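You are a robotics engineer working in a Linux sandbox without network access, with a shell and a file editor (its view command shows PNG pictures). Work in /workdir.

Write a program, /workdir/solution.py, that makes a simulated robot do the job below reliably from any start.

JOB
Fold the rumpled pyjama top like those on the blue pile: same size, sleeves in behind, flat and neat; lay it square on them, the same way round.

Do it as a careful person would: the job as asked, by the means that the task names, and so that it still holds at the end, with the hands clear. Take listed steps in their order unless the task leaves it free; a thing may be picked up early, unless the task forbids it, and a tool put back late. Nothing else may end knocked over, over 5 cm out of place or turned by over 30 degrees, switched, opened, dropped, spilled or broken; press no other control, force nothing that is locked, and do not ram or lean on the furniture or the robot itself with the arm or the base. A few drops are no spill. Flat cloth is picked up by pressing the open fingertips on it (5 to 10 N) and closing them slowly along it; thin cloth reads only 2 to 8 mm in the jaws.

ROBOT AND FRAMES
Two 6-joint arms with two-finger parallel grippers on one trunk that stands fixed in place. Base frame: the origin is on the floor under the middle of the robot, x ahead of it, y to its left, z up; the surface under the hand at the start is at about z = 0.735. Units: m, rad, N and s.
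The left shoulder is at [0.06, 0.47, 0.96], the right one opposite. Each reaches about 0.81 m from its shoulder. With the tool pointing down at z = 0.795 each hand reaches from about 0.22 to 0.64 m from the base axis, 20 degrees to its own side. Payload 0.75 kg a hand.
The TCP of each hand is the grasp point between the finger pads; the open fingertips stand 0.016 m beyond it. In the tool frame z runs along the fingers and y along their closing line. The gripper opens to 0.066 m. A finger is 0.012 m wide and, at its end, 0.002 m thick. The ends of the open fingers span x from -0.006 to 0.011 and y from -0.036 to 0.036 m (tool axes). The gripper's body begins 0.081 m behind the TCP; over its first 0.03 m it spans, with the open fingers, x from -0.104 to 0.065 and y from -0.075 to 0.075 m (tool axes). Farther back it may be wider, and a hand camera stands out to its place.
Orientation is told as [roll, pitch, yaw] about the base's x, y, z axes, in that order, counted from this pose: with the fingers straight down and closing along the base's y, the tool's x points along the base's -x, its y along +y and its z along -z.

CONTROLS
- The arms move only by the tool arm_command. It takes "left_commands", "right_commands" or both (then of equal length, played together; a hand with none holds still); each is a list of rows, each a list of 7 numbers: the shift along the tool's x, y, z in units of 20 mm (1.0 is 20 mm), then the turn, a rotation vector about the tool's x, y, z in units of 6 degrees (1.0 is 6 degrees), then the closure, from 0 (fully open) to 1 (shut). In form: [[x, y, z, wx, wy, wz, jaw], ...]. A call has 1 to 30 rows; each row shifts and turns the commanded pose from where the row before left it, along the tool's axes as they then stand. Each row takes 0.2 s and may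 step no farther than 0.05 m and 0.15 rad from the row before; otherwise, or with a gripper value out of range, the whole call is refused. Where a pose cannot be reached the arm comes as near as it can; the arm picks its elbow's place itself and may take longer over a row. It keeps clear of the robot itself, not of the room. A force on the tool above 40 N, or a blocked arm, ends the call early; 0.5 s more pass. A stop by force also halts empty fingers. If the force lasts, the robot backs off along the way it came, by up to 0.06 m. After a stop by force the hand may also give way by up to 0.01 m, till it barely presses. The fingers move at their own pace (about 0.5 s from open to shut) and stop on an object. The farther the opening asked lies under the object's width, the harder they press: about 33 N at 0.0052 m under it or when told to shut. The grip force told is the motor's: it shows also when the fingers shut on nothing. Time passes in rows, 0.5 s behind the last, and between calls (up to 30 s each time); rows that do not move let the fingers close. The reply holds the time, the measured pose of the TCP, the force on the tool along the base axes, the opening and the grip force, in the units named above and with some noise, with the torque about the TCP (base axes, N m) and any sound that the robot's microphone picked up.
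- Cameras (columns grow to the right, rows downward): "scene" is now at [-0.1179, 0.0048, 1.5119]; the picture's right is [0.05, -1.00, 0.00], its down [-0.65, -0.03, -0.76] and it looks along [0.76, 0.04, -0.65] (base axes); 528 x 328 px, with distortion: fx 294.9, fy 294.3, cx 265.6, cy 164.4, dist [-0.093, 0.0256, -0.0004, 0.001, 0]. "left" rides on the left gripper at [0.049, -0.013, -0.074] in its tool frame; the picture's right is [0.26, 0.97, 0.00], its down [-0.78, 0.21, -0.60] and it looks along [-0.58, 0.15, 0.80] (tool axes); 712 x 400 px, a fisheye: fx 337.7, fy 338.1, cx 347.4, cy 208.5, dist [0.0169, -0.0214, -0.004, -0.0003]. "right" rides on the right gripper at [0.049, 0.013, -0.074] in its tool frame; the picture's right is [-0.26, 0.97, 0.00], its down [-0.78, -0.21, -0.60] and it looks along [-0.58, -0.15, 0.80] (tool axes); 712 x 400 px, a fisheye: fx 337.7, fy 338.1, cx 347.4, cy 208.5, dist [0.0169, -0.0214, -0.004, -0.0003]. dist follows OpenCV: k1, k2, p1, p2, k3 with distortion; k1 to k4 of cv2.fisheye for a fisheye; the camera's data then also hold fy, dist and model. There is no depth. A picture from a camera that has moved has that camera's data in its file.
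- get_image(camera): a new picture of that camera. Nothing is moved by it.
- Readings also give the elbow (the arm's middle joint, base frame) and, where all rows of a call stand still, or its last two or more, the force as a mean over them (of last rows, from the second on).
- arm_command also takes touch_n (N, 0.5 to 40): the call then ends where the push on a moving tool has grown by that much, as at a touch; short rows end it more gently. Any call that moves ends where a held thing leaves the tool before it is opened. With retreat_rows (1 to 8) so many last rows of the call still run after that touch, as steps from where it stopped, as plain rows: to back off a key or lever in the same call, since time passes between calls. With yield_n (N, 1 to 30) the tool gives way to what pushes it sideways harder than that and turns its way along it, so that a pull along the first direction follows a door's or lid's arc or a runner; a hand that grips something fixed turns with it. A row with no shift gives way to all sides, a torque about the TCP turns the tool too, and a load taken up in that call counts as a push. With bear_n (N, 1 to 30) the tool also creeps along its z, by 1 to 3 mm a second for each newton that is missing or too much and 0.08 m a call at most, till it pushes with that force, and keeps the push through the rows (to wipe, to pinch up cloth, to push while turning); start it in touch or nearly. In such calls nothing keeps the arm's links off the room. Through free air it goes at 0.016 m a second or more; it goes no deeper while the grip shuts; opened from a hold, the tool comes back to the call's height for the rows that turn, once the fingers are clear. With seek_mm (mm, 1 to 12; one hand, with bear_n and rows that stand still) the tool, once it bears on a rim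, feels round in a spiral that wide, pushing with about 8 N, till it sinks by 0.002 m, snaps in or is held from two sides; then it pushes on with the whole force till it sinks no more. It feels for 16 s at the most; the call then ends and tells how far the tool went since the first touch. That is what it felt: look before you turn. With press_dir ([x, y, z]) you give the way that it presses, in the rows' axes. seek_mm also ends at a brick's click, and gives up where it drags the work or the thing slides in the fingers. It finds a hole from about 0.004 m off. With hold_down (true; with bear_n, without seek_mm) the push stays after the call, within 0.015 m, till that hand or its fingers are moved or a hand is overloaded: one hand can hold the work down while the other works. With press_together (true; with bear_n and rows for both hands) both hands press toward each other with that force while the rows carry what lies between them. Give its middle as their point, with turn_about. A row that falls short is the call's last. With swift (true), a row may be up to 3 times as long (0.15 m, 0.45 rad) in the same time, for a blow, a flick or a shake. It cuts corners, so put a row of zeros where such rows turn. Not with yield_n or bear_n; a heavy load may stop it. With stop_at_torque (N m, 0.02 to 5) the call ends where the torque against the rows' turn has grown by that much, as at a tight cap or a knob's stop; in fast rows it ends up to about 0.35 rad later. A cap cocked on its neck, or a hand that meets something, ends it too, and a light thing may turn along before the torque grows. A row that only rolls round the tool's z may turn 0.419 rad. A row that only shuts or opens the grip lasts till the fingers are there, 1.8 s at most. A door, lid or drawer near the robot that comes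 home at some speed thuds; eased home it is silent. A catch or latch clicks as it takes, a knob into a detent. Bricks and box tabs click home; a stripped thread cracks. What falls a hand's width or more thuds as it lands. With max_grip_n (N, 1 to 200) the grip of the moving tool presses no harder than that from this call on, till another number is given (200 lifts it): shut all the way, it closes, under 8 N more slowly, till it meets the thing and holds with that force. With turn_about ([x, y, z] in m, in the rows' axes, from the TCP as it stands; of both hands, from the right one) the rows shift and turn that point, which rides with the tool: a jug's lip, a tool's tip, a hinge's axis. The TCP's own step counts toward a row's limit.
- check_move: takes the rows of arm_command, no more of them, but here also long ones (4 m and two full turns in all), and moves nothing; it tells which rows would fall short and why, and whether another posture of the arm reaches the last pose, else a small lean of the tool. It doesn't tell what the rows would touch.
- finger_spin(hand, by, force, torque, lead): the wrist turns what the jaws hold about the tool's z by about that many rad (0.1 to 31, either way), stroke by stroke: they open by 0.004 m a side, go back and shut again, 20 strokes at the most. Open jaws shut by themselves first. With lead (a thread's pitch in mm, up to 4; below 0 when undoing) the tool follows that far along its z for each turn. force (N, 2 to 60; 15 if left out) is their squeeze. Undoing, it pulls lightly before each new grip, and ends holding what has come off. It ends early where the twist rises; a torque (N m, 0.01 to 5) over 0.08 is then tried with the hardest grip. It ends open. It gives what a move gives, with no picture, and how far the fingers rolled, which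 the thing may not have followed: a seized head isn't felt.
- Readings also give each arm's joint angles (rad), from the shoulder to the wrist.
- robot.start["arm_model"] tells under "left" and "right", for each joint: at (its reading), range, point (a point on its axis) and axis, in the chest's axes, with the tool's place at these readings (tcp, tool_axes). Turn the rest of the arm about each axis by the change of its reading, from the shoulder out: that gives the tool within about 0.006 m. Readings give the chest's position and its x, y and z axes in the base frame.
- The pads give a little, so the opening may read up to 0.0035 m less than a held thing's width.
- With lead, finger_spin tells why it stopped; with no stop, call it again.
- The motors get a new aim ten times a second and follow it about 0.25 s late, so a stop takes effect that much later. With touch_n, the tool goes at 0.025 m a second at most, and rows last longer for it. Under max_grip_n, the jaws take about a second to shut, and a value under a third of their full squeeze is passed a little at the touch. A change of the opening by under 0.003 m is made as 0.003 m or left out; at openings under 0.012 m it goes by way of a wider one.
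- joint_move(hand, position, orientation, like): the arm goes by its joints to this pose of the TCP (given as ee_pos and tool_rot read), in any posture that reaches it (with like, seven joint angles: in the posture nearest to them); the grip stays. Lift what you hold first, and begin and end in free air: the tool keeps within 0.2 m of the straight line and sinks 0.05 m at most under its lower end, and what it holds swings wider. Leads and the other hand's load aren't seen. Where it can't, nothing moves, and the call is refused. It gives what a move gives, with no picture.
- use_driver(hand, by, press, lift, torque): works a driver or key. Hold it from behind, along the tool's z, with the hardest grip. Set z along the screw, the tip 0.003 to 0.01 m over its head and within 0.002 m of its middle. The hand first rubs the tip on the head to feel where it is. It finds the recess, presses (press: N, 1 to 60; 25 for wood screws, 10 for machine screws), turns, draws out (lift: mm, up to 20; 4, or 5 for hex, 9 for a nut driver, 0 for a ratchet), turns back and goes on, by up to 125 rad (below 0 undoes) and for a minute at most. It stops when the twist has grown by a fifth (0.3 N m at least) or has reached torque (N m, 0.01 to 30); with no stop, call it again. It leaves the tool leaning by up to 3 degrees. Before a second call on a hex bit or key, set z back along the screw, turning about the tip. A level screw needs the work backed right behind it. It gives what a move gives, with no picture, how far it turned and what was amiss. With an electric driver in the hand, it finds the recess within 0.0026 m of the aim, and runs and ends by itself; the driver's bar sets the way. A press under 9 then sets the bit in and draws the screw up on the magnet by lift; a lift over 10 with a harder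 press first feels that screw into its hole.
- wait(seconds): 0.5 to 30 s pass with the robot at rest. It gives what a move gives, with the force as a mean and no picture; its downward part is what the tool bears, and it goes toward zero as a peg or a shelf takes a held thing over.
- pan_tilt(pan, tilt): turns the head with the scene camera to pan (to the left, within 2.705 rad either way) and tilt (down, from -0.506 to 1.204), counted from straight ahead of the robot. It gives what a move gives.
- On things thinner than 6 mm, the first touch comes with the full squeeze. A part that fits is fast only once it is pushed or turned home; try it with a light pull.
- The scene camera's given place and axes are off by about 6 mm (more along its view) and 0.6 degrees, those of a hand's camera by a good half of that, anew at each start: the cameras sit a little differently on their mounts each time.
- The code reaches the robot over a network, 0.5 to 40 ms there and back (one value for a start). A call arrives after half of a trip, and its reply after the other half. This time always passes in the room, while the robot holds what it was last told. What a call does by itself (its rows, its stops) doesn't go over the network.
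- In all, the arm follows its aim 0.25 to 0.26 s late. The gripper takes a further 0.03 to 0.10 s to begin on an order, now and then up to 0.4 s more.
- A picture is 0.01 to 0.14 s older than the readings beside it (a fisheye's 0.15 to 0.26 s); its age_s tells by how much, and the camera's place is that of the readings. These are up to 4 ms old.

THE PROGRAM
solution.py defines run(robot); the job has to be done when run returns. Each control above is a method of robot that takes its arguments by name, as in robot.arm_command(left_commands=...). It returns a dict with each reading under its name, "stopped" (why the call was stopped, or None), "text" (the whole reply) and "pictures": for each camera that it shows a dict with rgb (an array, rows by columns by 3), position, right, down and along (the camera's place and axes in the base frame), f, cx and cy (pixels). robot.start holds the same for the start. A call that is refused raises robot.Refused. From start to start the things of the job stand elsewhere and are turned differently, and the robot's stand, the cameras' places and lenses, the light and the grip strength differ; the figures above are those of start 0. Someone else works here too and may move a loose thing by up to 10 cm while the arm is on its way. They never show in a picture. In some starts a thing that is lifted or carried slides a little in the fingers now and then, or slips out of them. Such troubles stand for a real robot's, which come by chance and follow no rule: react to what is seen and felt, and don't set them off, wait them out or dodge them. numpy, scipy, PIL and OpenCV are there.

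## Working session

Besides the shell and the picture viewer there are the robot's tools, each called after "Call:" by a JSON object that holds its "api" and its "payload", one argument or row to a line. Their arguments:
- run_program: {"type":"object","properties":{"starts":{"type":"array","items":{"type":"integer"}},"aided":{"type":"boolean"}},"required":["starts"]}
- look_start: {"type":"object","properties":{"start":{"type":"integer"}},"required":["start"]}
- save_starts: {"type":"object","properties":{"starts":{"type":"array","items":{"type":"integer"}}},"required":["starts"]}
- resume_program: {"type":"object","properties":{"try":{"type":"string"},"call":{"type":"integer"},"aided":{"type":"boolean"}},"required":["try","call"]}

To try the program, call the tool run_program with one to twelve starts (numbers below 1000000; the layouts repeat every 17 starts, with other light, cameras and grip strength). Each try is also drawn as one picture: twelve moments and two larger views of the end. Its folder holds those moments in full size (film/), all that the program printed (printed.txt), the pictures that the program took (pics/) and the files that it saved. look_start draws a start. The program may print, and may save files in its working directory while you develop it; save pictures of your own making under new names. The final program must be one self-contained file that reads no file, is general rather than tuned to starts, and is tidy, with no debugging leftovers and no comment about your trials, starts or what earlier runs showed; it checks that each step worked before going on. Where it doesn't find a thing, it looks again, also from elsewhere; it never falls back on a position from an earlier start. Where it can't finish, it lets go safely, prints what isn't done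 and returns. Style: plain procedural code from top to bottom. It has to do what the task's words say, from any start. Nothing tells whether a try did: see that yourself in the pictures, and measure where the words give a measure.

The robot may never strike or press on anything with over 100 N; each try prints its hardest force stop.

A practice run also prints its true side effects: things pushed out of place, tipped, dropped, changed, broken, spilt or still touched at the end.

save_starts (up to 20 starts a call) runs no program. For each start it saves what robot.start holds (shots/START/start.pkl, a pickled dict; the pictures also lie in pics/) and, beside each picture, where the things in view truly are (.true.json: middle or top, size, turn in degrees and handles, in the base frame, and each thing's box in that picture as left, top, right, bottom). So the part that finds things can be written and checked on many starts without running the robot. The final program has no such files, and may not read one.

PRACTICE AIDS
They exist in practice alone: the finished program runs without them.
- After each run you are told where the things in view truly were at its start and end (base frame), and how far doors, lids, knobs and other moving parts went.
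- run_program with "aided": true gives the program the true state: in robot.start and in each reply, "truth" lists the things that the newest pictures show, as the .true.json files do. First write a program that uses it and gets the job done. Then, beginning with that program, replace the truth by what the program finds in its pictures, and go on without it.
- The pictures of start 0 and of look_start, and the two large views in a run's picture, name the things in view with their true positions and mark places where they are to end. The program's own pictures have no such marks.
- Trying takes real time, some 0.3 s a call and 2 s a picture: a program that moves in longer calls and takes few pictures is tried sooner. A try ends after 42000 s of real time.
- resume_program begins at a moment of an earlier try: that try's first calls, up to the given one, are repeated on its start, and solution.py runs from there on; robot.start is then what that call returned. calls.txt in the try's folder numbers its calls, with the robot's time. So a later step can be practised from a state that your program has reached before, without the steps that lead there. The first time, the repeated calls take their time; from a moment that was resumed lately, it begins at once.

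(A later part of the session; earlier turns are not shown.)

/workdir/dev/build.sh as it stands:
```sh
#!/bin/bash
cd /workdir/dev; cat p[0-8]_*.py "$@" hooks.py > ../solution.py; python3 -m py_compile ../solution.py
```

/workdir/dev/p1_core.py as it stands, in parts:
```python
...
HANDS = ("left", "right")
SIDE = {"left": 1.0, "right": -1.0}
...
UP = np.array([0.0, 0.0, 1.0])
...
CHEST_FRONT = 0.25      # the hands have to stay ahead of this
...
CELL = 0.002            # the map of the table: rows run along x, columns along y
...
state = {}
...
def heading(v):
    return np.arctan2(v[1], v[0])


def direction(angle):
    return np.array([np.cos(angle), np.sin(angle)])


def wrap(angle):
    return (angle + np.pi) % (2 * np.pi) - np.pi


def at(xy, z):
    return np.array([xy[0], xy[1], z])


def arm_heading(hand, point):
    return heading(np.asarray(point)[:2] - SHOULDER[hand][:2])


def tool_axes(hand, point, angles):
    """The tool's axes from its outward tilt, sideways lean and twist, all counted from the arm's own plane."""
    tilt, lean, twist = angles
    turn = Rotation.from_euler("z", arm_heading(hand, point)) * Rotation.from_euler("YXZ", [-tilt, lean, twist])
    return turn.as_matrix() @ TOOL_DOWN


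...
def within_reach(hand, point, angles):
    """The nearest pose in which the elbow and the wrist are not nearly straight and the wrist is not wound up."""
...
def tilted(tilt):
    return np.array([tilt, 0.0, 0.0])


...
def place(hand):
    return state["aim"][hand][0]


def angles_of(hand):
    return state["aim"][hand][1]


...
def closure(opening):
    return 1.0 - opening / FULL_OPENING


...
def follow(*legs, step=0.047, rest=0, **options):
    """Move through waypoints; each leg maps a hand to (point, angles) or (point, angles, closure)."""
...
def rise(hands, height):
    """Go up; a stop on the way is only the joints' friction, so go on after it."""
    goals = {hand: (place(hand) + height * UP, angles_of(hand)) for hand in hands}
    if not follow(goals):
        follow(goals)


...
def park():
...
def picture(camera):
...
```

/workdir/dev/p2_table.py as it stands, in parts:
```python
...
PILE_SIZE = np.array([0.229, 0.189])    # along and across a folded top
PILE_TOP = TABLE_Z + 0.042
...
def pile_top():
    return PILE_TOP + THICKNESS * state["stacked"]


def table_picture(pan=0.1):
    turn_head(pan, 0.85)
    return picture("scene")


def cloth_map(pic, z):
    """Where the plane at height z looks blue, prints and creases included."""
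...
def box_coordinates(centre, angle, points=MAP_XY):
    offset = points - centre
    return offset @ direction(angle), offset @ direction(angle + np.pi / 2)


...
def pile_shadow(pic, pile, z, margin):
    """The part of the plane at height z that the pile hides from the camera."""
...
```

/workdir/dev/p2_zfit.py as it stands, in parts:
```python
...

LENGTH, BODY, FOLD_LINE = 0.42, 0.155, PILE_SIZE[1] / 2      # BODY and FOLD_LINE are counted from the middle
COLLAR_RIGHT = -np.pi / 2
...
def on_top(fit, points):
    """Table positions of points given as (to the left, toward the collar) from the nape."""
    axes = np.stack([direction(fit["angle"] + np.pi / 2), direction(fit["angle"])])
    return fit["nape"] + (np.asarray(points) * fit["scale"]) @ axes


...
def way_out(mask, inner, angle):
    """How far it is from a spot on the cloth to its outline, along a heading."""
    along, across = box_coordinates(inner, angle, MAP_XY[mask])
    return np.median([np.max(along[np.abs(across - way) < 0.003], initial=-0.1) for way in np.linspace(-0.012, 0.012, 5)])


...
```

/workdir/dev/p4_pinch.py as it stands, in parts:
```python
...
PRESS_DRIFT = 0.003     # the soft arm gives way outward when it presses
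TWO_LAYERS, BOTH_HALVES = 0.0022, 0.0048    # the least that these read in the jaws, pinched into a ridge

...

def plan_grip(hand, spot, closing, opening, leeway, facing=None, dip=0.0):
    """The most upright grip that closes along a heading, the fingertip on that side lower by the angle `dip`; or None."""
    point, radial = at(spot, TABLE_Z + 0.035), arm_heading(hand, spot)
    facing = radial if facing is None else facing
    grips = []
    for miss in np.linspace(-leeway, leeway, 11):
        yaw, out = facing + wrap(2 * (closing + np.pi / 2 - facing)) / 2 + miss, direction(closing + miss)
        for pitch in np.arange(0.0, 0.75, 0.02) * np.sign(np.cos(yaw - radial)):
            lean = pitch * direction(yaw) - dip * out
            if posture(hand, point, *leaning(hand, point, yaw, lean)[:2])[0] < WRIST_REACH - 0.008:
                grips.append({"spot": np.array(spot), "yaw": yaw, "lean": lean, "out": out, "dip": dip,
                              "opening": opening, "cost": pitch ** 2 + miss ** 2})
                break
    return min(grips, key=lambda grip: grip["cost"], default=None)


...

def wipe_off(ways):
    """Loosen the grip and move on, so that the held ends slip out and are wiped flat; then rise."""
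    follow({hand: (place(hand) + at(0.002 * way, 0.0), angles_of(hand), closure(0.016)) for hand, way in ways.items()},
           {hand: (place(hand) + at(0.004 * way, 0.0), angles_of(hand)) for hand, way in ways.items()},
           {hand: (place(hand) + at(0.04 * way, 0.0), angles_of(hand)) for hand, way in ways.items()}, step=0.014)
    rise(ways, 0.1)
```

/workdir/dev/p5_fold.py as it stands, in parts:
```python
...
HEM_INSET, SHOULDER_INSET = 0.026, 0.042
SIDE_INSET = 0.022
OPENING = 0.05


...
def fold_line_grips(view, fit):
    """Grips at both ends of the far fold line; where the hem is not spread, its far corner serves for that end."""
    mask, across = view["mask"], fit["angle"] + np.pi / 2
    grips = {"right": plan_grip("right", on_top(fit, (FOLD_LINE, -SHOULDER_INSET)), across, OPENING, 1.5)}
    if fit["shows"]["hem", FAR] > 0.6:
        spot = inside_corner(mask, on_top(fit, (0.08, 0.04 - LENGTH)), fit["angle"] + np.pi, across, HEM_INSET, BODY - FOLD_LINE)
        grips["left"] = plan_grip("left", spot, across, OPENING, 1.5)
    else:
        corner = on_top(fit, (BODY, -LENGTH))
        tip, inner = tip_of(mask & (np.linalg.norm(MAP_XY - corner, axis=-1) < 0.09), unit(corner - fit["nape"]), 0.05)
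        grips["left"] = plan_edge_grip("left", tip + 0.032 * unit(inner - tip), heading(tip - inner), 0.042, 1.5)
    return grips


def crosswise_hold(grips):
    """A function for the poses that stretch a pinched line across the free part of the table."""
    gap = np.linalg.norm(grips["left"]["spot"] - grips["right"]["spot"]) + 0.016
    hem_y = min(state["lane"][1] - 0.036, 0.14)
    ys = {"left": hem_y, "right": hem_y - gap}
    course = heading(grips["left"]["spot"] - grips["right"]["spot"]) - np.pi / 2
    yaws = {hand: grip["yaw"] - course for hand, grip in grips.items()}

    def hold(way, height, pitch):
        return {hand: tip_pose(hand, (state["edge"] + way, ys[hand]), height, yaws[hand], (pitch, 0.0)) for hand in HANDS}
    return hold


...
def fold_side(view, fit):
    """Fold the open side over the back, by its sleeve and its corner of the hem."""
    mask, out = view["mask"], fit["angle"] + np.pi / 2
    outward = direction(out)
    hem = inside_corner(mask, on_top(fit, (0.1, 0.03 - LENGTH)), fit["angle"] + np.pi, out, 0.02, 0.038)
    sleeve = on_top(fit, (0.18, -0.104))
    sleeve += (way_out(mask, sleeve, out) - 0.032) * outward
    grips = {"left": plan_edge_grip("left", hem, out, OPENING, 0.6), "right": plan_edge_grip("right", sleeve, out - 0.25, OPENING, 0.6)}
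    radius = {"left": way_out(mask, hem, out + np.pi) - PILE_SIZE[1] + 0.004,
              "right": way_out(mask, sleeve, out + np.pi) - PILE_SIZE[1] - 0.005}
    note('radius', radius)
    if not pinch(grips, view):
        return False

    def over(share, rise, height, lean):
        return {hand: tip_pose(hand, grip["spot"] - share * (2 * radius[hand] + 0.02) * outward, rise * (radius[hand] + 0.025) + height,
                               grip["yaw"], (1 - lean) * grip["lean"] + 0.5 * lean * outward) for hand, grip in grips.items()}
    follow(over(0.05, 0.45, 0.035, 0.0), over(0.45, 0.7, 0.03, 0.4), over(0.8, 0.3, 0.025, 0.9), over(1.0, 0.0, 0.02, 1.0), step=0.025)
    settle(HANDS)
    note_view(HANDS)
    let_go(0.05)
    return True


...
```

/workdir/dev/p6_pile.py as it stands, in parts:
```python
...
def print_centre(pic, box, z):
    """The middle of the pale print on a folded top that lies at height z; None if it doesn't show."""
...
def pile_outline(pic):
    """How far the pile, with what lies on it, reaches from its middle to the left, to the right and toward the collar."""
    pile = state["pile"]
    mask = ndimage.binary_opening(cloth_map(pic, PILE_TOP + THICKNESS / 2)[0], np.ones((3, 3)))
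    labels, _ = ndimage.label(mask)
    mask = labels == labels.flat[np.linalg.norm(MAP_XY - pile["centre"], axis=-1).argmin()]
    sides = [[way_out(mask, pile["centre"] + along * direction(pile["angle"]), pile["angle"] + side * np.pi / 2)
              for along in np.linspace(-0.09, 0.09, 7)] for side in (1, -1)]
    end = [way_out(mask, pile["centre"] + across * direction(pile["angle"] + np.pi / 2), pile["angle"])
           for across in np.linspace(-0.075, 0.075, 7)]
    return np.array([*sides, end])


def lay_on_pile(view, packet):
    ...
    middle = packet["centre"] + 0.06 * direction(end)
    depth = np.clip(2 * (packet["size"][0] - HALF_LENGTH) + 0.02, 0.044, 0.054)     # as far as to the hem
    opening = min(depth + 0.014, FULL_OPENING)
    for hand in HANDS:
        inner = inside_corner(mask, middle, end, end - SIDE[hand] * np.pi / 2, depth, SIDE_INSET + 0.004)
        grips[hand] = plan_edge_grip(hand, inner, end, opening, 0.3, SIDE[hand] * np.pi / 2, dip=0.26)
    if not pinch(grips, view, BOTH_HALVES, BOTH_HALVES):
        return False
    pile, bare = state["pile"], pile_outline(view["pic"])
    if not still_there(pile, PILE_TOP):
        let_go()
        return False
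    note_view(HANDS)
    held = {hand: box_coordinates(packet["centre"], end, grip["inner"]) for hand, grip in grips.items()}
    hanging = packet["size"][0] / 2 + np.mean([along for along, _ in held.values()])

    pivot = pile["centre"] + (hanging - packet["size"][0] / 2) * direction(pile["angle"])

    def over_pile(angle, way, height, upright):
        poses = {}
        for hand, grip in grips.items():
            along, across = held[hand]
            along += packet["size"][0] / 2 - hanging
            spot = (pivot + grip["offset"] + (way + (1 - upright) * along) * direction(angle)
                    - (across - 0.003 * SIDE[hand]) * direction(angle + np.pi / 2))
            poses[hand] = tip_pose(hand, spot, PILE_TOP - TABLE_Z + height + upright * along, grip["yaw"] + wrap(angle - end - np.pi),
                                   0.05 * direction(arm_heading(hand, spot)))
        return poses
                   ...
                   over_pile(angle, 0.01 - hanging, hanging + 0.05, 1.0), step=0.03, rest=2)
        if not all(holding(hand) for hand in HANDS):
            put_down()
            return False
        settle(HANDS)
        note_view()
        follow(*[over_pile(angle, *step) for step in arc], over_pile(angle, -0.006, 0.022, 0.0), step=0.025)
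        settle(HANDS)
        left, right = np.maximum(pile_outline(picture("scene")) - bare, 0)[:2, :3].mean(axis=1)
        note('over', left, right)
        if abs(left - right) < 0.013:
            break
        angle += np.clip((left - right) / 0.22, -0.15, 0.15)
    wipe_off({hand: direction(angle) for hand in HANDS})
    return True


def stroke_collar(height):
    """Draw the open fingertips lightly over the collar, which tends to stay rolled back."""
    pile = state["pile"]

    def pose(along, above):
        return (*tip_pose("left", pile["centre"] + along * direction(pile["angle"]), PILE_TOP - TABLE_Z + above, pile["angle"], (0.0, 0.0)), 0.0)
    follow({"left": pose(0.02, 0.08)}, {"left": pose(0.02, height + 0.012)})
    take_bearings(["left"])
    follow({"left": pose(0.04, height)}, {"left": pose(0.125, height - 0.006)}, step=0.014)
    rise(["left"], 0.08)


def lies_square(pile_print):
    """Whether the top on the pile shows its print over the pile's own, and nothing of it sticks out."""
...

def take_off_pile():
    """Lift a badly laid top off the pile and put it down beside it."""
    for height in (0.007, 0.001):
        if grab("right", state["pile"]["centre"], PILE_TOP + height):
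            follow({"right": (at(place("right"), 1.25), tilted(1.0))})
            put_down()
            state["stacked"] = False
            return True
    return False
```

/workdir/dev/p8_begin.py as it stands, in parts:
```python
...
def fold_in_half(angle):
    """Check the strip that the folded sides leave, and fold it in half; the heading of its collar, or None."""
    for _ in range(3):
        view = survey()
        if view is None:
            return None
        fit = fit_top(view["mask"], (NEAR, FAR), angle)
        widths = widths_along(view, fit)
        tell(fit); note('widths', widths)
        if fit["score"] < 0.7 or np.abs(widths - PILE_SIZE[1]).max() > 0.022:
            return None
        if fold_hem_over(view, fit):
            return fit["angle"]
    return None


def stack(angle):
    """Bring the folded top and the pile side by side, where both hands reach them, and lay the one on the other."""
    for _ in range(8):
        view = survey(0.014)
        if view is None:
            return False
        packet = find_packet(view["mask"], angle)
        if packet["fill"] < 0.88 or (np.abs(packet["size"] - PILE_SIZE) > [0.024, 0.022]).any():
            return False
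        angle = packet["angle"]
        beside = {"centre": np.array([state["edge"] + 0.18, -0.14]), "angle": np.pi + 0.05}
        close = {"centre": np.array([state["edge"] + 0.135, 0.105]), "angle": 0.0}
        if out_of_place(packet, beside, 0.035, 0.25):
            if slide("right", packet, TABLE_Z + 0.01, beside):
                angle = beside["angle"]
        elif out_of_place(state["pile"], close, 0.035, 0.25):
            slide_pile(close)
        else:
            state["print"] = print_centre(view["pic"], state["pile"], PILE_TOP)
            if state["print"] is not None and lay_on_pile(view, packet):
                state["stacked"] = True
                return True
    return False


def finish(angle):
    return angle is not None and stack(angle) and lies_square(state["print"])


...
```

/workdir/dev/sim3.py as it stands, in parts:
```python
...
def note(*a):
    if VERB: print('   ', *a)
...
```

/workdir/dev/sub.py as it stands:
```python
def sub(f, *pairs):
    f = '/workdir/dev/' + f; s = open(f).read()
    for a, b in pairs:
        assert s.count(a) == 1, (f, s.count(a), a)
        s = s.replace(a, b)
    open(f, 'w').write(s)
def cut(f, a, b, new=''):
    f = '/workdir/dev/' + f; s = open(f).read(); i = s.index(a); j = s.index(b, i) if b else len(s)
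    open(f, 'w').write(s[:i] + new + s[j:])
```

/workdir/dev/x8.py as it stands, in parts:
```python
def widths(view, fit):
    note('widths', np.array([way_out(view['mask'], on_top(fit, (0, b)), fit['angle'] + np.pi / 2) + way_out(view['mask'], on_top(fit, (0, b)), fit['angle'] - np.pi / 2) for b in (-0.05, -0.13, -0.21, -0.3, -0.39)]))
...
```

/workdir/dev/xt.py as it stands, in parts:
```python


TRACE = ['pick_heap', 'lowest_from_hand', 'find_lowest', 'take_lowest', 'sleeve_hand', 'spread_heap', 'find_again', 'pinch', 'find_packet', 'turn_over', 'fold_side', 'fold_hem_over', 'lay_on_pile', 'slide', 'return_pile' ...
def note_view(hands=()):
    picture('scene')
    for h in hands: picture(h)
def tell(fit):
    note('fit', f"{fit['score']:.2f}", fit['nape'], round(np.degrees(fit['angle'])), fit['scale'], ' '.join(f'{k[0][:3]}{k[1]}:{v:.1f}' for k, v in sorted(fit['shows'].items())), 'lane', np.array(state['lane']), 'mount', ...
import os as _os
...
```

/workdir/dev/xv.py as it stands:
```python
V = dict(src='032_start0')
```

View /workdir/pics/a.png

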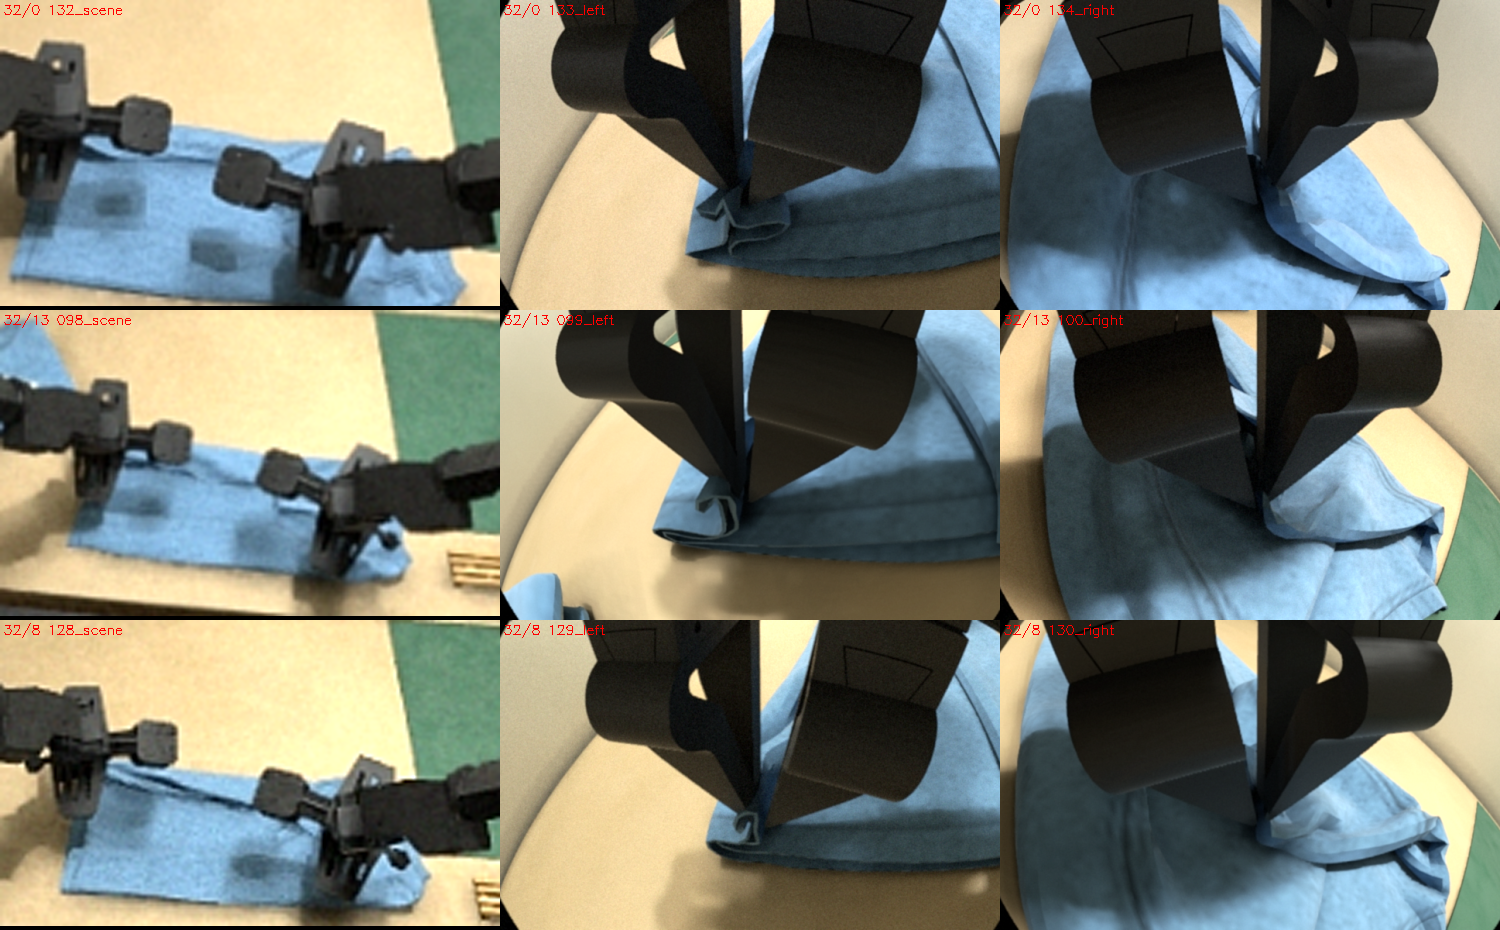

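```bash
cd /workdir/dev; mkdir -p old/v9; cp p*.py old/v9/; cat > /tmp/e1.py <<'EOF'
from sub import *
sub('p2_zfit.py', ('LENGTH, BODY, FOLD_LINE = 0.42, 0.155, PILE_SIZE[1] / 2 ', 'LENGTH, BODY, FOLD_LINE = 0.42, 0.155, 0.088 '))
cut('p4_pinch.py', 'def wipe_off(ways):', None, '''def wipe_off(ways):
    """Open the leading finger away from the held ends and draw the other over them, which lays them out; then rise."""
    def pose(hand, ahead, up, opening):
        point, angles = within_reach(hand, place(hand) + at(ahead * ways[hand], up), angles_of(hand))
        slope = abs(tool_axes(hand, point, angles)[2, 1])
        return point + slope * (opening - 0.02) / 2 * UP, angles, closure(opening)
    follow(*[{hand: pose(hand, *step) for hand in ways}
             for step in ((0.002, 0.0, 0.02), (0.004, 0.0, 0.022), (0.026, 0.002, 0.05), (0.066, 0.012, 0.05))], step=0.014)
    rise(ways, 0.08)
''')
sub('p5_fold.py',
 ('SIDE_INSET = 0.022\n', 'SIDE_INSET = 0.022\nSTRIP_WIDTH = {"left": 0.168, "right": 0.176}      # at the hem, which is to lie hidden, and at the sleeves\n'),
 ('across, HEM_INSET, BODY - FOLD_LINE)', 'across, HEM_INSET, BODY - STRIP_WIDTH["left"] / 2)'),
 ('sleeve = on_top(fit, (0.18, -0.104))', 'sleeve = on_top(fit, (0.18, -0.116))'),
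 ('''    radius = {"left": way_out(mask, hem, out + np.pi) - PILE_SIZE[1] + 0.004,
              "right": way_out(mask, sleeve, out + np.pi) - PILE_SIZE[1] - 0.005}''',
  '''    radius = {hand: way_out(mask, spot, out + np.pi) - STRIP_WIDTH[hand] + 0.002 * SIDE[hand]
              for hand, spot in zip(HANDS, (hem, sleeve))}'''),
 ('''                               grip["yaw"], (1 - lean) * grip["lean"] + 0.5 * lean * outward) for hand, grip in grips.items()}''',
  '''                               grip["yaw"] - 2 * lean * wrap(heading(grip["out"]) - out), (1 - lean) * grip["lean"] + 0.5 * lean * outward)
                for hand, grip in grips.items()}'''))
sub('p4_pinch.py',
 ('def plan_grip(hand, spot, closing, opening, leeway, facing=None, dip=0.0):', 'def plan_grip(hand, spot, closing, opening, leeway, facing=None, dip=0.0):'),
 ('''    facing = radial if facing is None else facing
''', '''    facing, least = (radial, 0.0) if facing is None else (facing, APART)
'''),
 ('for pitch in np.arange(0.0, 0.75, 0.02) * np.sign(np.cos(yaw - radial)):', 'for pitch in np.arange(least, 0.75, 0.02) * np.sign(np.cos(yaw - radial)):'),
 ('TWO_LAYERS, BOTH_HALVES', 'APART = 0.12            # the lean that makes room for two hands close together\nTWO_LAYERS, BOTH_HALVES'))
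sub('p6_pile.py',
 ('''                                   0.05 * direction(arm_heading(hand, spot)))''', '''                                   0.03 * direction(arm_heading(hand, spot)) + APART * direction(angle - SIDE[hand] * np.pi / 2))'''),
 ('    pile, bare = state["pile"], pile_outline(view["pic"])\n', '    pile = state["pile"]\n'),
 ('pile_outline(picture("scene")) - bare, 0)', 'pile_outline(picture("scene")) - state["bare"], 0)'))
cut('p6_pile.py', 'def stroke_collar(height):', 'def take_off_pile():', '''def lies_square():
    """Whether the top on the pile shows its print over the pile's own, and nothing of it sticks out."""
    park()
    pic, pile = table_picture(), state["pile"]
    spot = print_centre(pic, pile, pile_top())
    over = pile_outline(pic) - state["bare"]
    stray = cloth_map(pic, pile_top())[0] & ~pile_shadow(pic, pile, pile_top(), 0.018)
    stray = ndimage.binary_opening(stray, np.ones((3, 3))).sum() * CELL ** 2
    note('square', spot is not None and np.array(box_coordinates(state["print"], pile["angle"], spot)), stray, str(np.round(over * 1000).astype(int).tolist()))
    inspect()
    if spot is None or np.abs(box_coordinates(state["print"], pile["angle"], spot)).max() > 0.02:
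        return False
    return stray < 0.0003 and over[:2, 1:].max() < 0.021 and over[:2, 1:6].sum(axis=0).max() < 0.027 and over[2].max() < 0.023


''')
sub('p8_begin.py',
 ('np.abs(widths - PILE_SIZE[1]).max() > 0.022', 'not 0.155 < widths.min() <= widths.max() < 0.2'),
 ('(np.abs(packet["size"] - PILE_SIZE) > [0.024, 0.022]).any()', '(np.abs(packet["size"] - [0.22, 0.184]) > 0.018).any()'),
 ('''            state["print"] = print_centre(view["pic"], state["pile"], PILE_TOP)
''', '''            state["print"], state["bare"] = print_centre(view["pic"], state["pile"], PILE_TOP), pile_outline(view["pic"])
'''),
 ('lies_square(state["print"])', 'lies_square()'))
EOF
cat sub.py; python3 /tmp/e1.py; cat >> xt.py <<'EOF'
def inspect():
    c = state['pile']['centre']
    p = at(c - 0.13 * direction(arm_heading('left', c)), 0.99)
    follow({'left': (p, tilted(0.0), 0.0)}, rest=1); picture('left')
    park()
EOF
echo "V = dict(attempts=6, time=300)" > xv.py; ./build.sh xt.py xv.py; cat sim3.py | head -60; cat fake.py | head -60
```

```text
def sub(f, *pairs):
    f = '/workdir/dev/' + f; s = open(f).read()
    for a, b in pairs:
        assert s.count(a) == 1, (f, s.count(a), a)
        s = s.replace(a, b)
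    open(f, 'w').write(s)
def cut(f, a, b, new=''):
    f = '/workdir/dev/' + f; s = open(f).read(); i = s.index(a); j = s.index(b, i) if b else len(s)
    open(f, 'w').write(s[:i] + new + s[j:])
exec(open('/workdir/dev/tst.py').read()); exec(open('/workdir/dev/fake.py').read())
V = dict(hem=0.038, sleeve=0.032, depth=0.04, open=0.056)
def note_view(*a): pass
def note(*a):
    if VERB: print('   ', *a)
def find_again(pic, view, spot, expected=(0.0, 0.0), span=35): return np.array(expected)
def add_sighting(*a): pass
def poly(fit, folded):
    im = np.zeros(MAP_XY.shape[:2], np.uint8)
    cv2.fillPoly(im, [cellxy(on_top(fit, [(s * a, b) for s in (1, -1) for (a, b), _ in half_shape(s, folded)[::s]]))], 1); return im > 0
def mk(nape, angle, hem=1, folded=()):
    fit = dict(nape=np.array(nape), angle=np.radians(angle), scale=np.ones(2), shows={('hem', 1): hem, ('hem', -1): hem})
    return dict(mask=poly(fit, folded), pic={}, z=0.738), fit
def print_centre(*a): return None
def still_there(*a): return True
_pg = plan_grip
def plan_grip(*a, **k):
    g = _pg(*a, **k)
    if VERB: print('   grip', a[0], a[1], None if g is None else (round(np.degrees(g['yaw'])), g['lean'], round(np.degrees(heading(g['out'])))), 'closing', round(np.degrees(a[2])))
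    return g
VERB = len(sys.argv) > 1
for edge, y in ((0.25, -0.25), (0.30, -0.24)):
    R = Fake(); begin(R); state.update(edge=edge, lane=(-0.3, 0.25)); park(); R.trace = []
    print('==', edge, y)
    view, fit = mk((edge + 0.04 + 0.095, y), -90, folded=(-1,))
    r = fold_side(view, fit); park(); R.report(f'side {r}')
    view, fit = mk((edge + 0.04 + 0.095, y), -90, folded=(-1, 1))
    r = fold_hem_over(view, fit); park(); R.report(f'hem {r}')
    c = np.array([edge + 0.165, -0.14])
    slide('right', dict(centre=np.array([edge + 0.125, -0.04]), angle=-np.pi/2), 0.745, dict(centre=c, angle=np.pi)); park(); R.report('slide')
    A, B = dict(centre=np.array([0.59, 0.27]), angle=0.5), dict(centre=np.array([edge + 0.135, 0.105]), angle=0.0)
    slide('left', A, PILE_TOP, B); park(); R.report('fetch'); slide('left', B, PILE_TOP+.013, A); park(); R.report('return')
    state['pile'] = dict(centre=np.array([edge + 0.145, 0.115]), angle=0.0)
    a, b = box_coordinates(c, np.pi)
    view['mask'] = (np.abs(a) < 0.1145) & (np.abs(b) < 0.0945)
    r = lay_on_pile(view, dict(centre=c, angle=np.pi, size=PILE_SIZE), c); park(); R.report(f'lay {r}')
    view, fit = mk((edge + 0.04 + 0.095, y), -90, folded=(-1,))
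    r = turn_over(view, fit); park(); R.report(f'turn {r}')
    follow({'left': hang_pose('left', 1.4), 'right': ready_pose('right', 1.12)}); follow(abreast(0.5, -0.04, 1.22, 0.495, 1.2)); lay_diagonally(0.48); park(); R.report('diag')
    follow({'left': (*hang_pose('left', 1.5), 1.0)}); put_down(); park(); R.report('put')
    take_off_pile(); park(); R.report('off')
"""Kinematic stand-in for the robot: checks rows, reach and timing offline."""
import pickle, numpy as np
from scipy.spatial.transform import Rotation
DOWN = np.diag([-1.0, 1.0, -1.0])
class Fake:
    class Refused(Exception): pass
    def __init__(s, start=0):
        s.start = pickle.load(open(f'/workdir/shots/{start}/start.pkl', 'rb'))
        s.r = dict(s.start); s.t = 0
        s.P = {h: (np.array(s.start[h + '_ee_pos']), Rotation.from_euler('xyz', s.start[h + '_tool_rot']).as_matrix() @ DOWN) for h in ('left', 'right')}
        s.trace = []
    def arm_command(s, **k):
        for h in s.P:
            rows = k.get(h + '_commands')
            if not rows: continue
            assert len(rows) <= 30
            p, R = s.P[h]
            for r in rows:
                d, w = np.array(r[:3]) * 0.02, np.array(r[3:6]) * np.radians(6)
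                f = 3 if k.get('swift') else 1
                assert np.linalg.norm(d) <= 0.05 * f and np.linalg.norm(w) <= 0.15 * f and 0 <= r[6] <= 1, (d, w, r)
                p = p + R @ d; R = R @ Rotation.from_rotvec(w).as_matrix()
                sh = np.array([0.06, 0.47 if h == 'left' else -0.47, 0.96])
                assert np.linalg.norm(p - 0.2 * R[:, 2] - sh) < 0.595
                w = p - 0.2 * R[:, 2] - sh; d = np.linalg.norm(w); el = np.arcsin(w[2] / d); al = np.arccos(d / 0.606)
                u = w[:2] / np.linalg.norm(w[:2])
                elbow = sh + 0.306 * np.append(u * np.cos(el + al), np.sin(el + al))
                fore = (w + sh - elbow) / np.linalg.norm(w + sh - elbow)
                n = np.array([-u[1], u[0], 0]); dn = np.cross(n, fore); t = R[:, 2]
                q4 = np.arctan2(t @ np.cross(fore, dn), t @ dn); n2 = Rotation.from_rotvec(q4 * fore).apply(n)
                q6 = np.arctan2(np.cross(n2, R[:, 1]) @ t, n2 @ R[:, 1])
                box = np.array([[x, y, z] for x in (-0.115, 0.065) for y in (-0.075, 0.075) for z in (-0.081, -0.13)]) @ R.T + p
                s.trace.append(dict(h=h, t=round(s.t, 1), p=p, elbow=abs(elbow[1]), q5=np.arccos(fore @ t), q4=abs(q4), q6=abs(q6), low=box[:, 2].min() - 0.735, wall=box[:, 1].max(), d=d, q2=el + al))
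            s.P[h] = p, R; n = len(rows)
            s.r[h + '_ee_pos'] = list(p); s.r[h + '_tool_rot'] = list(Rotation.from_matrix(R @ DOWN).as_euler('xyz'))
            s.r[h + '_width'] = max(0.003, 0.066 * (1 - rows[-1][6]))
        s.t += 0.2 * n + 0.5
        s.r.update(t=s.t, stopped=None, text='')
        return dict(s.r)
    def pan_tilt(s, **k): s.t += 1; return dict(s.r)
    def get_image(s, camera): return dict(s.r, pictures=s.start['pictures'])
    def report(s, label=''):
        out = []
        for k, f in (('elbow', max), ('q5', min), ('q4', max), ('q6', max), ('low', min), ('wall', max), ('q2', max)):
            if s.trace:
                r = f(s.trace, key=lambda r: r[k]); out.append(f"{k}={r[k]:.3f}{r['h'][0]}@{r['t']}")
        print(label.ljust(26), 't', round(s.t, 1), *out); s.trace = []Traceback (most recent call last):
  File "/tmp/e1.py", line 1, in <module>
    from sub import *
ModuleNotFoundError: No module named 'sub'
```

```bash
cd /workdir/dev; PYTHONPATH=. python3 /tmp/e1.py && ./build.sh xt.py xv.py && sed -i "s/r = lay_on_pile(view, dict(centre=c, angle=np.pi, size=PILE_SIZE), c)/state['bare'] = np.zeros((3, 7)); r = lay_on_pile(view, dict(centre=c, angle=np.pi, size=np.array([0.217, 0.18])))/; s/^def still_there.*/def still_there(*a): return True\ndef pile_outline(*a): return np.zeros((3, 7))\ndef holding(*a): return True/; s/(np.abs(b) < 0.0945)/(np.abs(b) < 0.09)/" sim3.py && python3 sim3.py v
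```

```text
== 0.25 -0.25
   grip left [0.527 0.15 ] (-90, array([ 0., -0.]), 0) closing 0
   grip right [ 0.612 -0.14 ] (69, array([0.159, 0.41 ]), -21) closing -14
    radius {'left': np.float64(0.040000000000000174), 'right': np.float64(0.11200000000000027)}
side True                  t 21.6 elbow=0.533r@17.5 q5=0.521l@10.4 q4=0.884r@10.4 q6=0.974l@7.7 low=0.046r@10.4 wall=0.587l@17.5 q2=2.194l@17.5
   grip left [0.45  0.157] (0, array([-0. , -0.1]), 90) closing 90
   grip right [0.314 0.159] (50, array([0.459, 0.399]), 140) closing 135
    drawn [-0.     0.145] {'left': array([ 0.457, -0.057]), 'right': array([ 0.327, -0.066])}
hem True                   t 42.9 elbow=0.547r@21.6 q5=0.338r@33.2 q4=0.485r@29.9 q6=1.839r@38.1 low=0.047r@27.2 wall=0.588l@39.2 q2=2.202r@21.6
slide                      t 56.5 elbow=0.508r@42.9 q5=0.921r@47.0 q4=0.028r@47.0 q6=0.732r@42.9 low=0.102r@47.0 wall=0.588l@53.8 q2=2.203l@53.8
fetch                      t 68.5 elbow=0.509l@65.4 q5=1.034l@59.6 q4=0.012l@59.6 q6=0.051l@59.6 low=0.144l@59.6 wall=0.588l@65.4 q2=2.204r@65.4
return                     t 80.3 elbow=0.503l@68.5 q5=1.052l@68.5 q4=0.029l@68.5 q6=0.058l@68.5 low=0.143l@71.8 wall=0.588l@77.6 q2=2.204r@77.6
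   grip left [ 0.317 -0.078] (90, array([ 0.26, -0.12]), 180) closing 180
   grip right [ 0.317 -0.204] (-90, array([0.26, 0.12]), 180) closing 180
    over 0.0 0.0
lay True                   t 104.8 elbow=0.534l@80.3 q5=0.264r@85.5 q4=0.465l@88.2 q6=2.857l@85.5 low=0.057l@85.5 wall=0.591l@101.1 q2=2.219l@101.1
   grip right [ 0.473 -0.208] (90, array([0., 0.]), 0) closing 0
   grip left [0.469 0.144] (-90, array([ 0., -0.]), 0) closing 0
turn True                  t 125.8 elbow=0.534l@122.3 q5=0.423r@116.2 q4=0.929l@116.2 q6=1.016r@104.8 low=0.089l@116.2 wall=0.588l@122.3 q2=2.198l@122.3
diag                       t 140.4 elbow=0.535r@125.8 q5=0.228r@130.8 q4=0.080r@130.8 q6=0.062r@130.8 low=0.114l@130.8 wall=0.588l@137.5 q2=2.209l@125.8
put                        t 155.1 elbow=0.531l@140.4 q5=0.276r@144.5 q4=0.068r@144.5 q6=0.049r@144.5 low=0.129r@144.5 wall=0.588l@152.2 q2=2.216l@140.4
off                        t 173.9 elbow=0.523r@155.1 q5=0.276r@164.3 q4=0.069r@164.3 q6=0.050r@164.3 low=0.097r@155.1 wall=0.588l@171.0 q2=2.203l@171.0
== 0.3 -0.24
   grip left [0.577 0.16 ] (-83, array([ 0.024, -0.199]), 7) closing 0
   grip right [ 0.662 -0.13 ] (55, array([0.401, 0.574]), -35) closing -14
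    radius {'left': np.float64(0.040000000000000174), 'right': np.float64(0.11400000000000027)}
side True                  t 22.0 elbow=0.523r@17.7 q5=0.513l@10.4 q4=0.811r@10.4 q6=1.042l@7.7 low=0.039r@10.4 wall=0.587l@17.7 q2=2.193r@17.7
   grip left [0.5   0.167] (0, array([-0. , -0.1]), 90) closing 90
   grip right [0.364 0.169] (56, array([0.495, 0.559]), 146) closing 135
    drawn [-0.     0.145] {'left': array([ 0.507, -0.047]), 'right': array([ 0.377, -0.056])}
hem True                   t 43.9 elbow=0.540r@22.0 q5=0.359r@30.5 q4=0.653r@30.5 q6=1.874r@39.1 low=0.032r@27.8 wall=0.587l@40.2 q2=2.199r@22.0
slide                      t 57.5 elbow=0.503r@43.9 q5=1.021r@43.9 q4=0.029r@43.9 q6=0.734r@43.9 low=0.099r@48.0 wall=0.588l@54.8 q2=2.203l@54.8
fetch                      t 69.3 elbow=0.503l@66.2 q5=1.077l@57.5 q4=0.011l@60.6 q6=0.086l@60.6 low=0.144l@60.6 wall=0.588l@66.2 q2=2.203r@66.2
return                     t 80.9 elbow=0.497l@69.3 q5=1.093l@69.3 q4=0.012l@69.3 q6=0.088l@69.3 low=0.156l@72.6 wall=0.588l@78.2 q2=2.203r@78.2
   grip left [ 0.367 -0.078] (90, array([ 0.26, -0.14]), 180) closing 180
   grip right [ 0.367 -0.204] (-90, array([0.26, 0.12]), 180) closing 180
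    over 0.0 0.0
lay True                   t 105.6 elbow=0.526l@80.9 q5=0.299r@86.1 q4=0.742r@98.7 q6=2.780l@86.1 low=0.045r@98.7 wall=0.591l@101.7 q2=2.219l@101.7
   grip right [ 0.523 -0.198] (90, array([0., 0.]), 0) closing 0
   grip left [0.519 0.154] (-90, array([-0., -0.]), 0) closing 0
turn True                  t 126.6 elbow=0.523l@123.1 q5=0.440r@116.8 q4=1.527l@116.8 q6=1.046r@105.6 low=0.089l@116.8 wall=0.588l@123.1 q2=2.198l@123.1
diag                       t 141.2 elbow=0.535r@126.6 q5=0.227r@131.6 q4=0.078r@131.6 q6=0.061r@131.6 low=0.114r@131.6 wall=0.588l@138.3 q2=2.209l@126.6
put                        t 156.1 elbow=0.531l@141.2 q5=0.269l@145.3 q4=0.052r@145.3 q6=0.036l@145.3 low=0.128r@145.3 wall=0.588l@153.2 q2=2.216l@141.2
off                        t 174.9 elbow=0.518r@156.1 q5=0.358r@165.1 q4=0.033r@165.1 q6=0.025r@165.1 low=0.088r@156.1 wall=0.588l@172.0 q2=2.203l@172.0
```

```bash
cd /workdir/dev; cat > /tmp/e2.py <<'EOF'
from sub import *
sub('p5_fold.py', ('''    ys = {"left": hem_y, "right": hem_y - gap}
''', '''    front, ys = max(state["edge"] - 0.017, CHEST_FRONT), {"left": hem_y, "right": hem_y - gap}
'''), ('(state["edge"] + way, ys[hand])', '(front + way, ys[hand])'))
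EOF
PYTHONPATH=. python3 /tmp/e2.py && ./build.sh xt.py xv.py && cat xv.py
```

```text
V = dict(attempts=6, time=300)
```

Call:
{"api": "run_program", "payload": {
  "starts": [1,3,4,6,9,10],
  "aided": true
}}

```text
start 1: the program ran to its end; ended at 309 s after 190 calls; force stops 0; side effects: none; picture: runs/034_start1/film.png
truly, at the start (base frame, m): rumpled pyjama top middle [0.464, 0.088, 0.757], its own corners (two of the hem, then the upper outer ends) [[0.418, 0.057, 0.738], [0.467, 0.095, 0.737], [0.507, 0.032, 0.736], [0.402, 0.195, 0.737]], the middle of its top edge [0.504, 0.13, 0.737], 22% lying open; slatted drainer middle [0.32, -0.355, 0.744], turned 0.0 degrees; folded pyjama top middle [0.54, 0.405, 0.766], turned -94.0 degrees; folded pyjama top middle [0.55, 0.404, 0.745], turned -97.0 degrees; pink soap middle [0.32, -0.47, 0.747], turned 0.0 degrees
truly, at the end (base frame, m): rumpled pyjama top middle [0.412, -0.083, 0.746], its own corners (two of the hem, then the upper outer ends) [[0.266, -0.275, 0.739], [0.48, -0.192, 0.74], [0.5, 0.163, 0.738], [0.387, -0.267, 0.736]], the middle of its top edge [0.522, -0.046, 0.738], 45% lying open; pink soap middle [0.32, -0.47, 0.747], turned 0.0 degrees; soap dish middle [0.32, -0.595, 0.75], turned 0.0 degrees; slatted drainer middle [0.32, -0.355, 0.744], turned 0.0 degrees; soap lid middle [0.32, -0.72, 0.759], turned 0.0 degrees; folded pyjama top middle [0.541, 0.414, 0.766], turned -95.0 degrees; folded pyjama top middle [0.551, 0.413, 0.745], turned -97.0 degrees
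Not done: the top does not lie neatly folded on the pile.

start 3: the program ran to its end; ended at 369 s after 265 calls; force stops 0; side effects: none; picture: runs/034_start3/film.png
truly, at the start (base frame, m): rumpled pyjama top middle [0.435, 0.043, 0.757], its own corners (two of the hem, then the upper outer ends) [[0.379, 0.04, 0.738], [0.441, 0.047, 0.737], [0.442, -0.027, 0.736], [0.436, 0.166, 0.737]], the middle of its top edge [0.49, 0.059, 0.737], 22% lying open; slatted drainer middle [0.32, -0.355, 0.744], turned 0.0 degrees; folded pyjama top middle [0.432, 0.344, 0.766], turned -86.0 degrees; folded pyjama top middle [0.444, 0.35, 0.745], turned -89.0 degrees
truly, at the end (base frame, m): rumpled pyjama top middle [0.405, 0.009, 0.772], its own corners (two of the hem, then the upper outer ends) [[0.329, -0.021, 0.737], [0.351, -0.002, 0.737], [0.502, 0.005, 0.747], [0.335, 0.005, 0.776]], the middle of its top edge [0.431, -0.025, 0.802], 16% lying open; pink soap middle [0.32, -0.47, 0.747], turned 0.0 degrees; soap dish middle [0.32, -0.595, 0.75], turned 0.0 degrees; slatted drainer middle [0.32, -0.355, 0.744], turned 0.0 degrees; folded pyjama top middle [0.432, 0.344, 0.766], turned -86.0 degrees; soap lid middle [0.32, -0.72, 0.759], turned 0.0 degrees; folded pyjama top middle [0.444, 0.35, 0.745], turned -89.0 degrees
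Not done: the top does not lie neatly folded on the pile.

start 4: the program ran to its end; ended at 347 s after 235 calls; force stops 0; side effects: none; picture: runs/034_start4/film.png
truly, at the start (base frame, m): rumpled pyjama top middle [0.501, 0.026, 0.757], its own corners (two of the hem, then the upper outer ends) [[0.445, 0.025, 0.738], [0.507, 0.03, 0.737], [0.506, -0.044, 0.736], [0.506, 0.149, 0.737]], the middle of its top edge [0.557, 0.04, 0.737], 22% lying open; slatted drainer middle [0.37, -0.305, 0.744], turned 0.0 degrees; folded pyjama top middle [0.461, 0.381, 0.766], turned -104.0 degrees; folded pyjama top middle [0.471, 0.38, 0.745], turned -107.0 degrees; pink soap middle [0.37, -0.42, 0.747], turned 0.0 degrees
truly, at the end (base frame, m): rumpled pyjama top middle [0.475, 0.014, 0.773], its own corners (two of the hem, then the upper outer ends) [[0.475, 0.05, 0.808], [0.388, 0.045, 0.737], [0.431, 0.001, 0.736], [0.461, 0.074, 0.736]], the middle of its top edge [0.473, 0.033, 0.737], 14% lying open; soap dish middle [0.37, -0.545, 0.75], turned 0.0 degrees; pink soap middle [0.37, -0.42, 0.747], turned 0.0 degrees; slatted drainer middle [0.331, -0.321, 0.744], turned 1.0 degrees; soap lid middle [0.37, -0.67, 0.759], turned 0.0 degrees; folded pyjama top middle [0.461, 0.381, 0.766], turned -104.0 degrees; folded pyjama top middle [0.471, 0.38, 0.745], turned -107.0 degrees
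Not done: the top does not lie neatly folded on the pile.

start 6: the program ran to its end; ended at 310 s after 216 calls; force stops 0; side effects: none; picture: runs/034_start6/film.png
truly, at the start (base frame, m): rumpled pyjama top middle [0.449, 0.0, 0.757], its own corners (two of the hem, then the upper outer ends) [[0.399, -0.024, 0.738], [0.453, 0.006, 0.737], [0.483, -0.062, 0.736], [0.403, 0.114, 0.737]], the middle of its top edge [0.494, 0.036, 0.737], 22% lying open; slatted drainer middle [0.32, -0.355, 0.744], turned 0.0 degrees; pink soap middle [0.32, -0.47, 0.747], turned 0.0 degrees; folded pyjama top middle [0.535, 0.391, 0.766], turned -96.0 degrees; folded pyjama top middle [0.545, 0.388, 0.745], turned -99.0 degrees
truly, at the end (base frame, m): rumpled pyjama top middle [0.41, 0.019, 0.769], its own corners (two of the hem, then the upper outer ends) [[0.446, -0.019, 0.788], [0.462, -0.009, 0.737], [0.351, -0.006, 0.736], [0.39, -0.071, 0.737]], the middle of its top edge [0.399, -0.043, 0.736], 17% lying open; pink soap middle [0.32, -0.47, 0.747], turned 0.0 degrees; soap dish middle [0.32, -0.595, 0.75], turned 0.0 degrees; slatted drainer middle [0.32, -0.355, 0.744], turned 0.0 degrees; soap lid middle [0.32, -0.72, 0.759], turned 0.0 degrees; folded pyjama top middle [0.535, 0.391, 0.766], turned -96.0 degrees; folded pyjama top middle [0.545, 0.388, 0.745], turned -99.0 degrees
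Not done: the top does not lie neatly folded on the pile.

start 9: the program ran to its end; ended at 375 s after 261 calls; force stops 0; side effects: none; picture: runs/034_start9/film.png
truly, at the start (base frame, m): rumpled pyjama top middle [0.492, -0.029, 0.757], its own corners (two of the hem, then the upper outer ends) [[0.437, -0.039, 0.738], [0.498, -0.025, 0.737], [0.509, -0.098, 0.736], [0.478, 0.093, 0.737]], the middle of its top edge [0.545, -0.007, 0.737], 22% lying open; slatted drainer middle [0.32, -0.355, 0.744], turned 0.0 degrees; folded pyjama top middle [0.516, 0.431, 0.766], turned -103.0 degrees; folded pyjama top middle [0.525, 0.43, 0.745], turned -105.0 degrees; pink soap middle [0.32, -0.47, 0.747], turned 0.0 degrees
truly, at the end (base frame, m): rumpled pyjama top middle [0.398, 0.031, 0.762], its own corners (two of the hem, then the upper outer ends) [[0.433, -0.026, 0.737], [0.303, -0.002, 0.737], [0.414, 0.039, 0.736], [0.506, 0.037, 0.736]], the middle of its top edge [0.431, 0.075, 0.746], 24% lying open; pink soap middle [0.32, -0.47, 0.747], turned 0.0 degrees; soap dish middle [0.32, -0.595, 0.75], turned 0.0 degrees; slatted drainer middle [0.32, -0.355, 0.744], turned 0.0 degrees; soap lid middle [0.32, -0.72, 0.759], turned 0.0 degrees; folded pyjama top middle [0.516, 0.431, 0.766], turned -103.0 degrees; folded pyjama top middle [0.525, 0.43, 0.745], turned -105.0 degrees
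Not done: the top does not lie neatly folded on the pile.

start 10: the program ran to its end; ended at 344 s after 191 calls; force stops 0; side effects: none; picture: runs/034_start10/film.png
truly, at the start (base frame, m): rumpled pyjama top middle [0.475, -0.005, 0.757], its own corners (two of the hem, then the upper outer ends) [[0.427, -0.033, 0.738], [0.478, 0.001, 0.737], [0.514, -0.063, 0.736], [0.42, 0.105, 0.736]], the middle of its top edge [0.517, 0.035, 0.737], 22% lying open; folded pyjama top middle [0.478, 0.344, 0.766], turned -59.0 degrees; folded pyjama top middle [0.484, 0.349, 0.745], turned -61.0 degrees; slatted drainer middle [0.32, -0.355, 0.744], turned 0.0 degrees; pink soap middle [0.32, -0.47, 0.747], turned 0.0 degrees
truly, at the end (base frame, m): rumpled pyjama top middle [0.386, -0.007, 0.765], its own corners (two of the hem, then the upper outer ends) [[0.474, -0.008, 0.737], [0.462, 0.015, 0.756], [0.398, -0.092, 0.777], [0.332, -0.018, 0.736]], the middle of its top edge [0.36, -0.075, 0.742], 20% lying open; pink soap middle [0.32, -0.47, 0.747], turned 0.0 degrees; soap dish middle [0.32, -0.595, 0.75], turned 0.0 degrees; slatted drainer middle [0.32, -0.355, 0.744], turned 0.0 degrees; soap lid middle [0.32, -0.72, 0.759], turned 0.0 degrees; folded pyjama top middle [0.478, 0.344, 0.766], turned -59.0 degrees; folded pyjama top middle [0.484, 0.349, 0.745], turned -61.0 degrees
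Not done: the top does not lie neatly folded on the pile.
```

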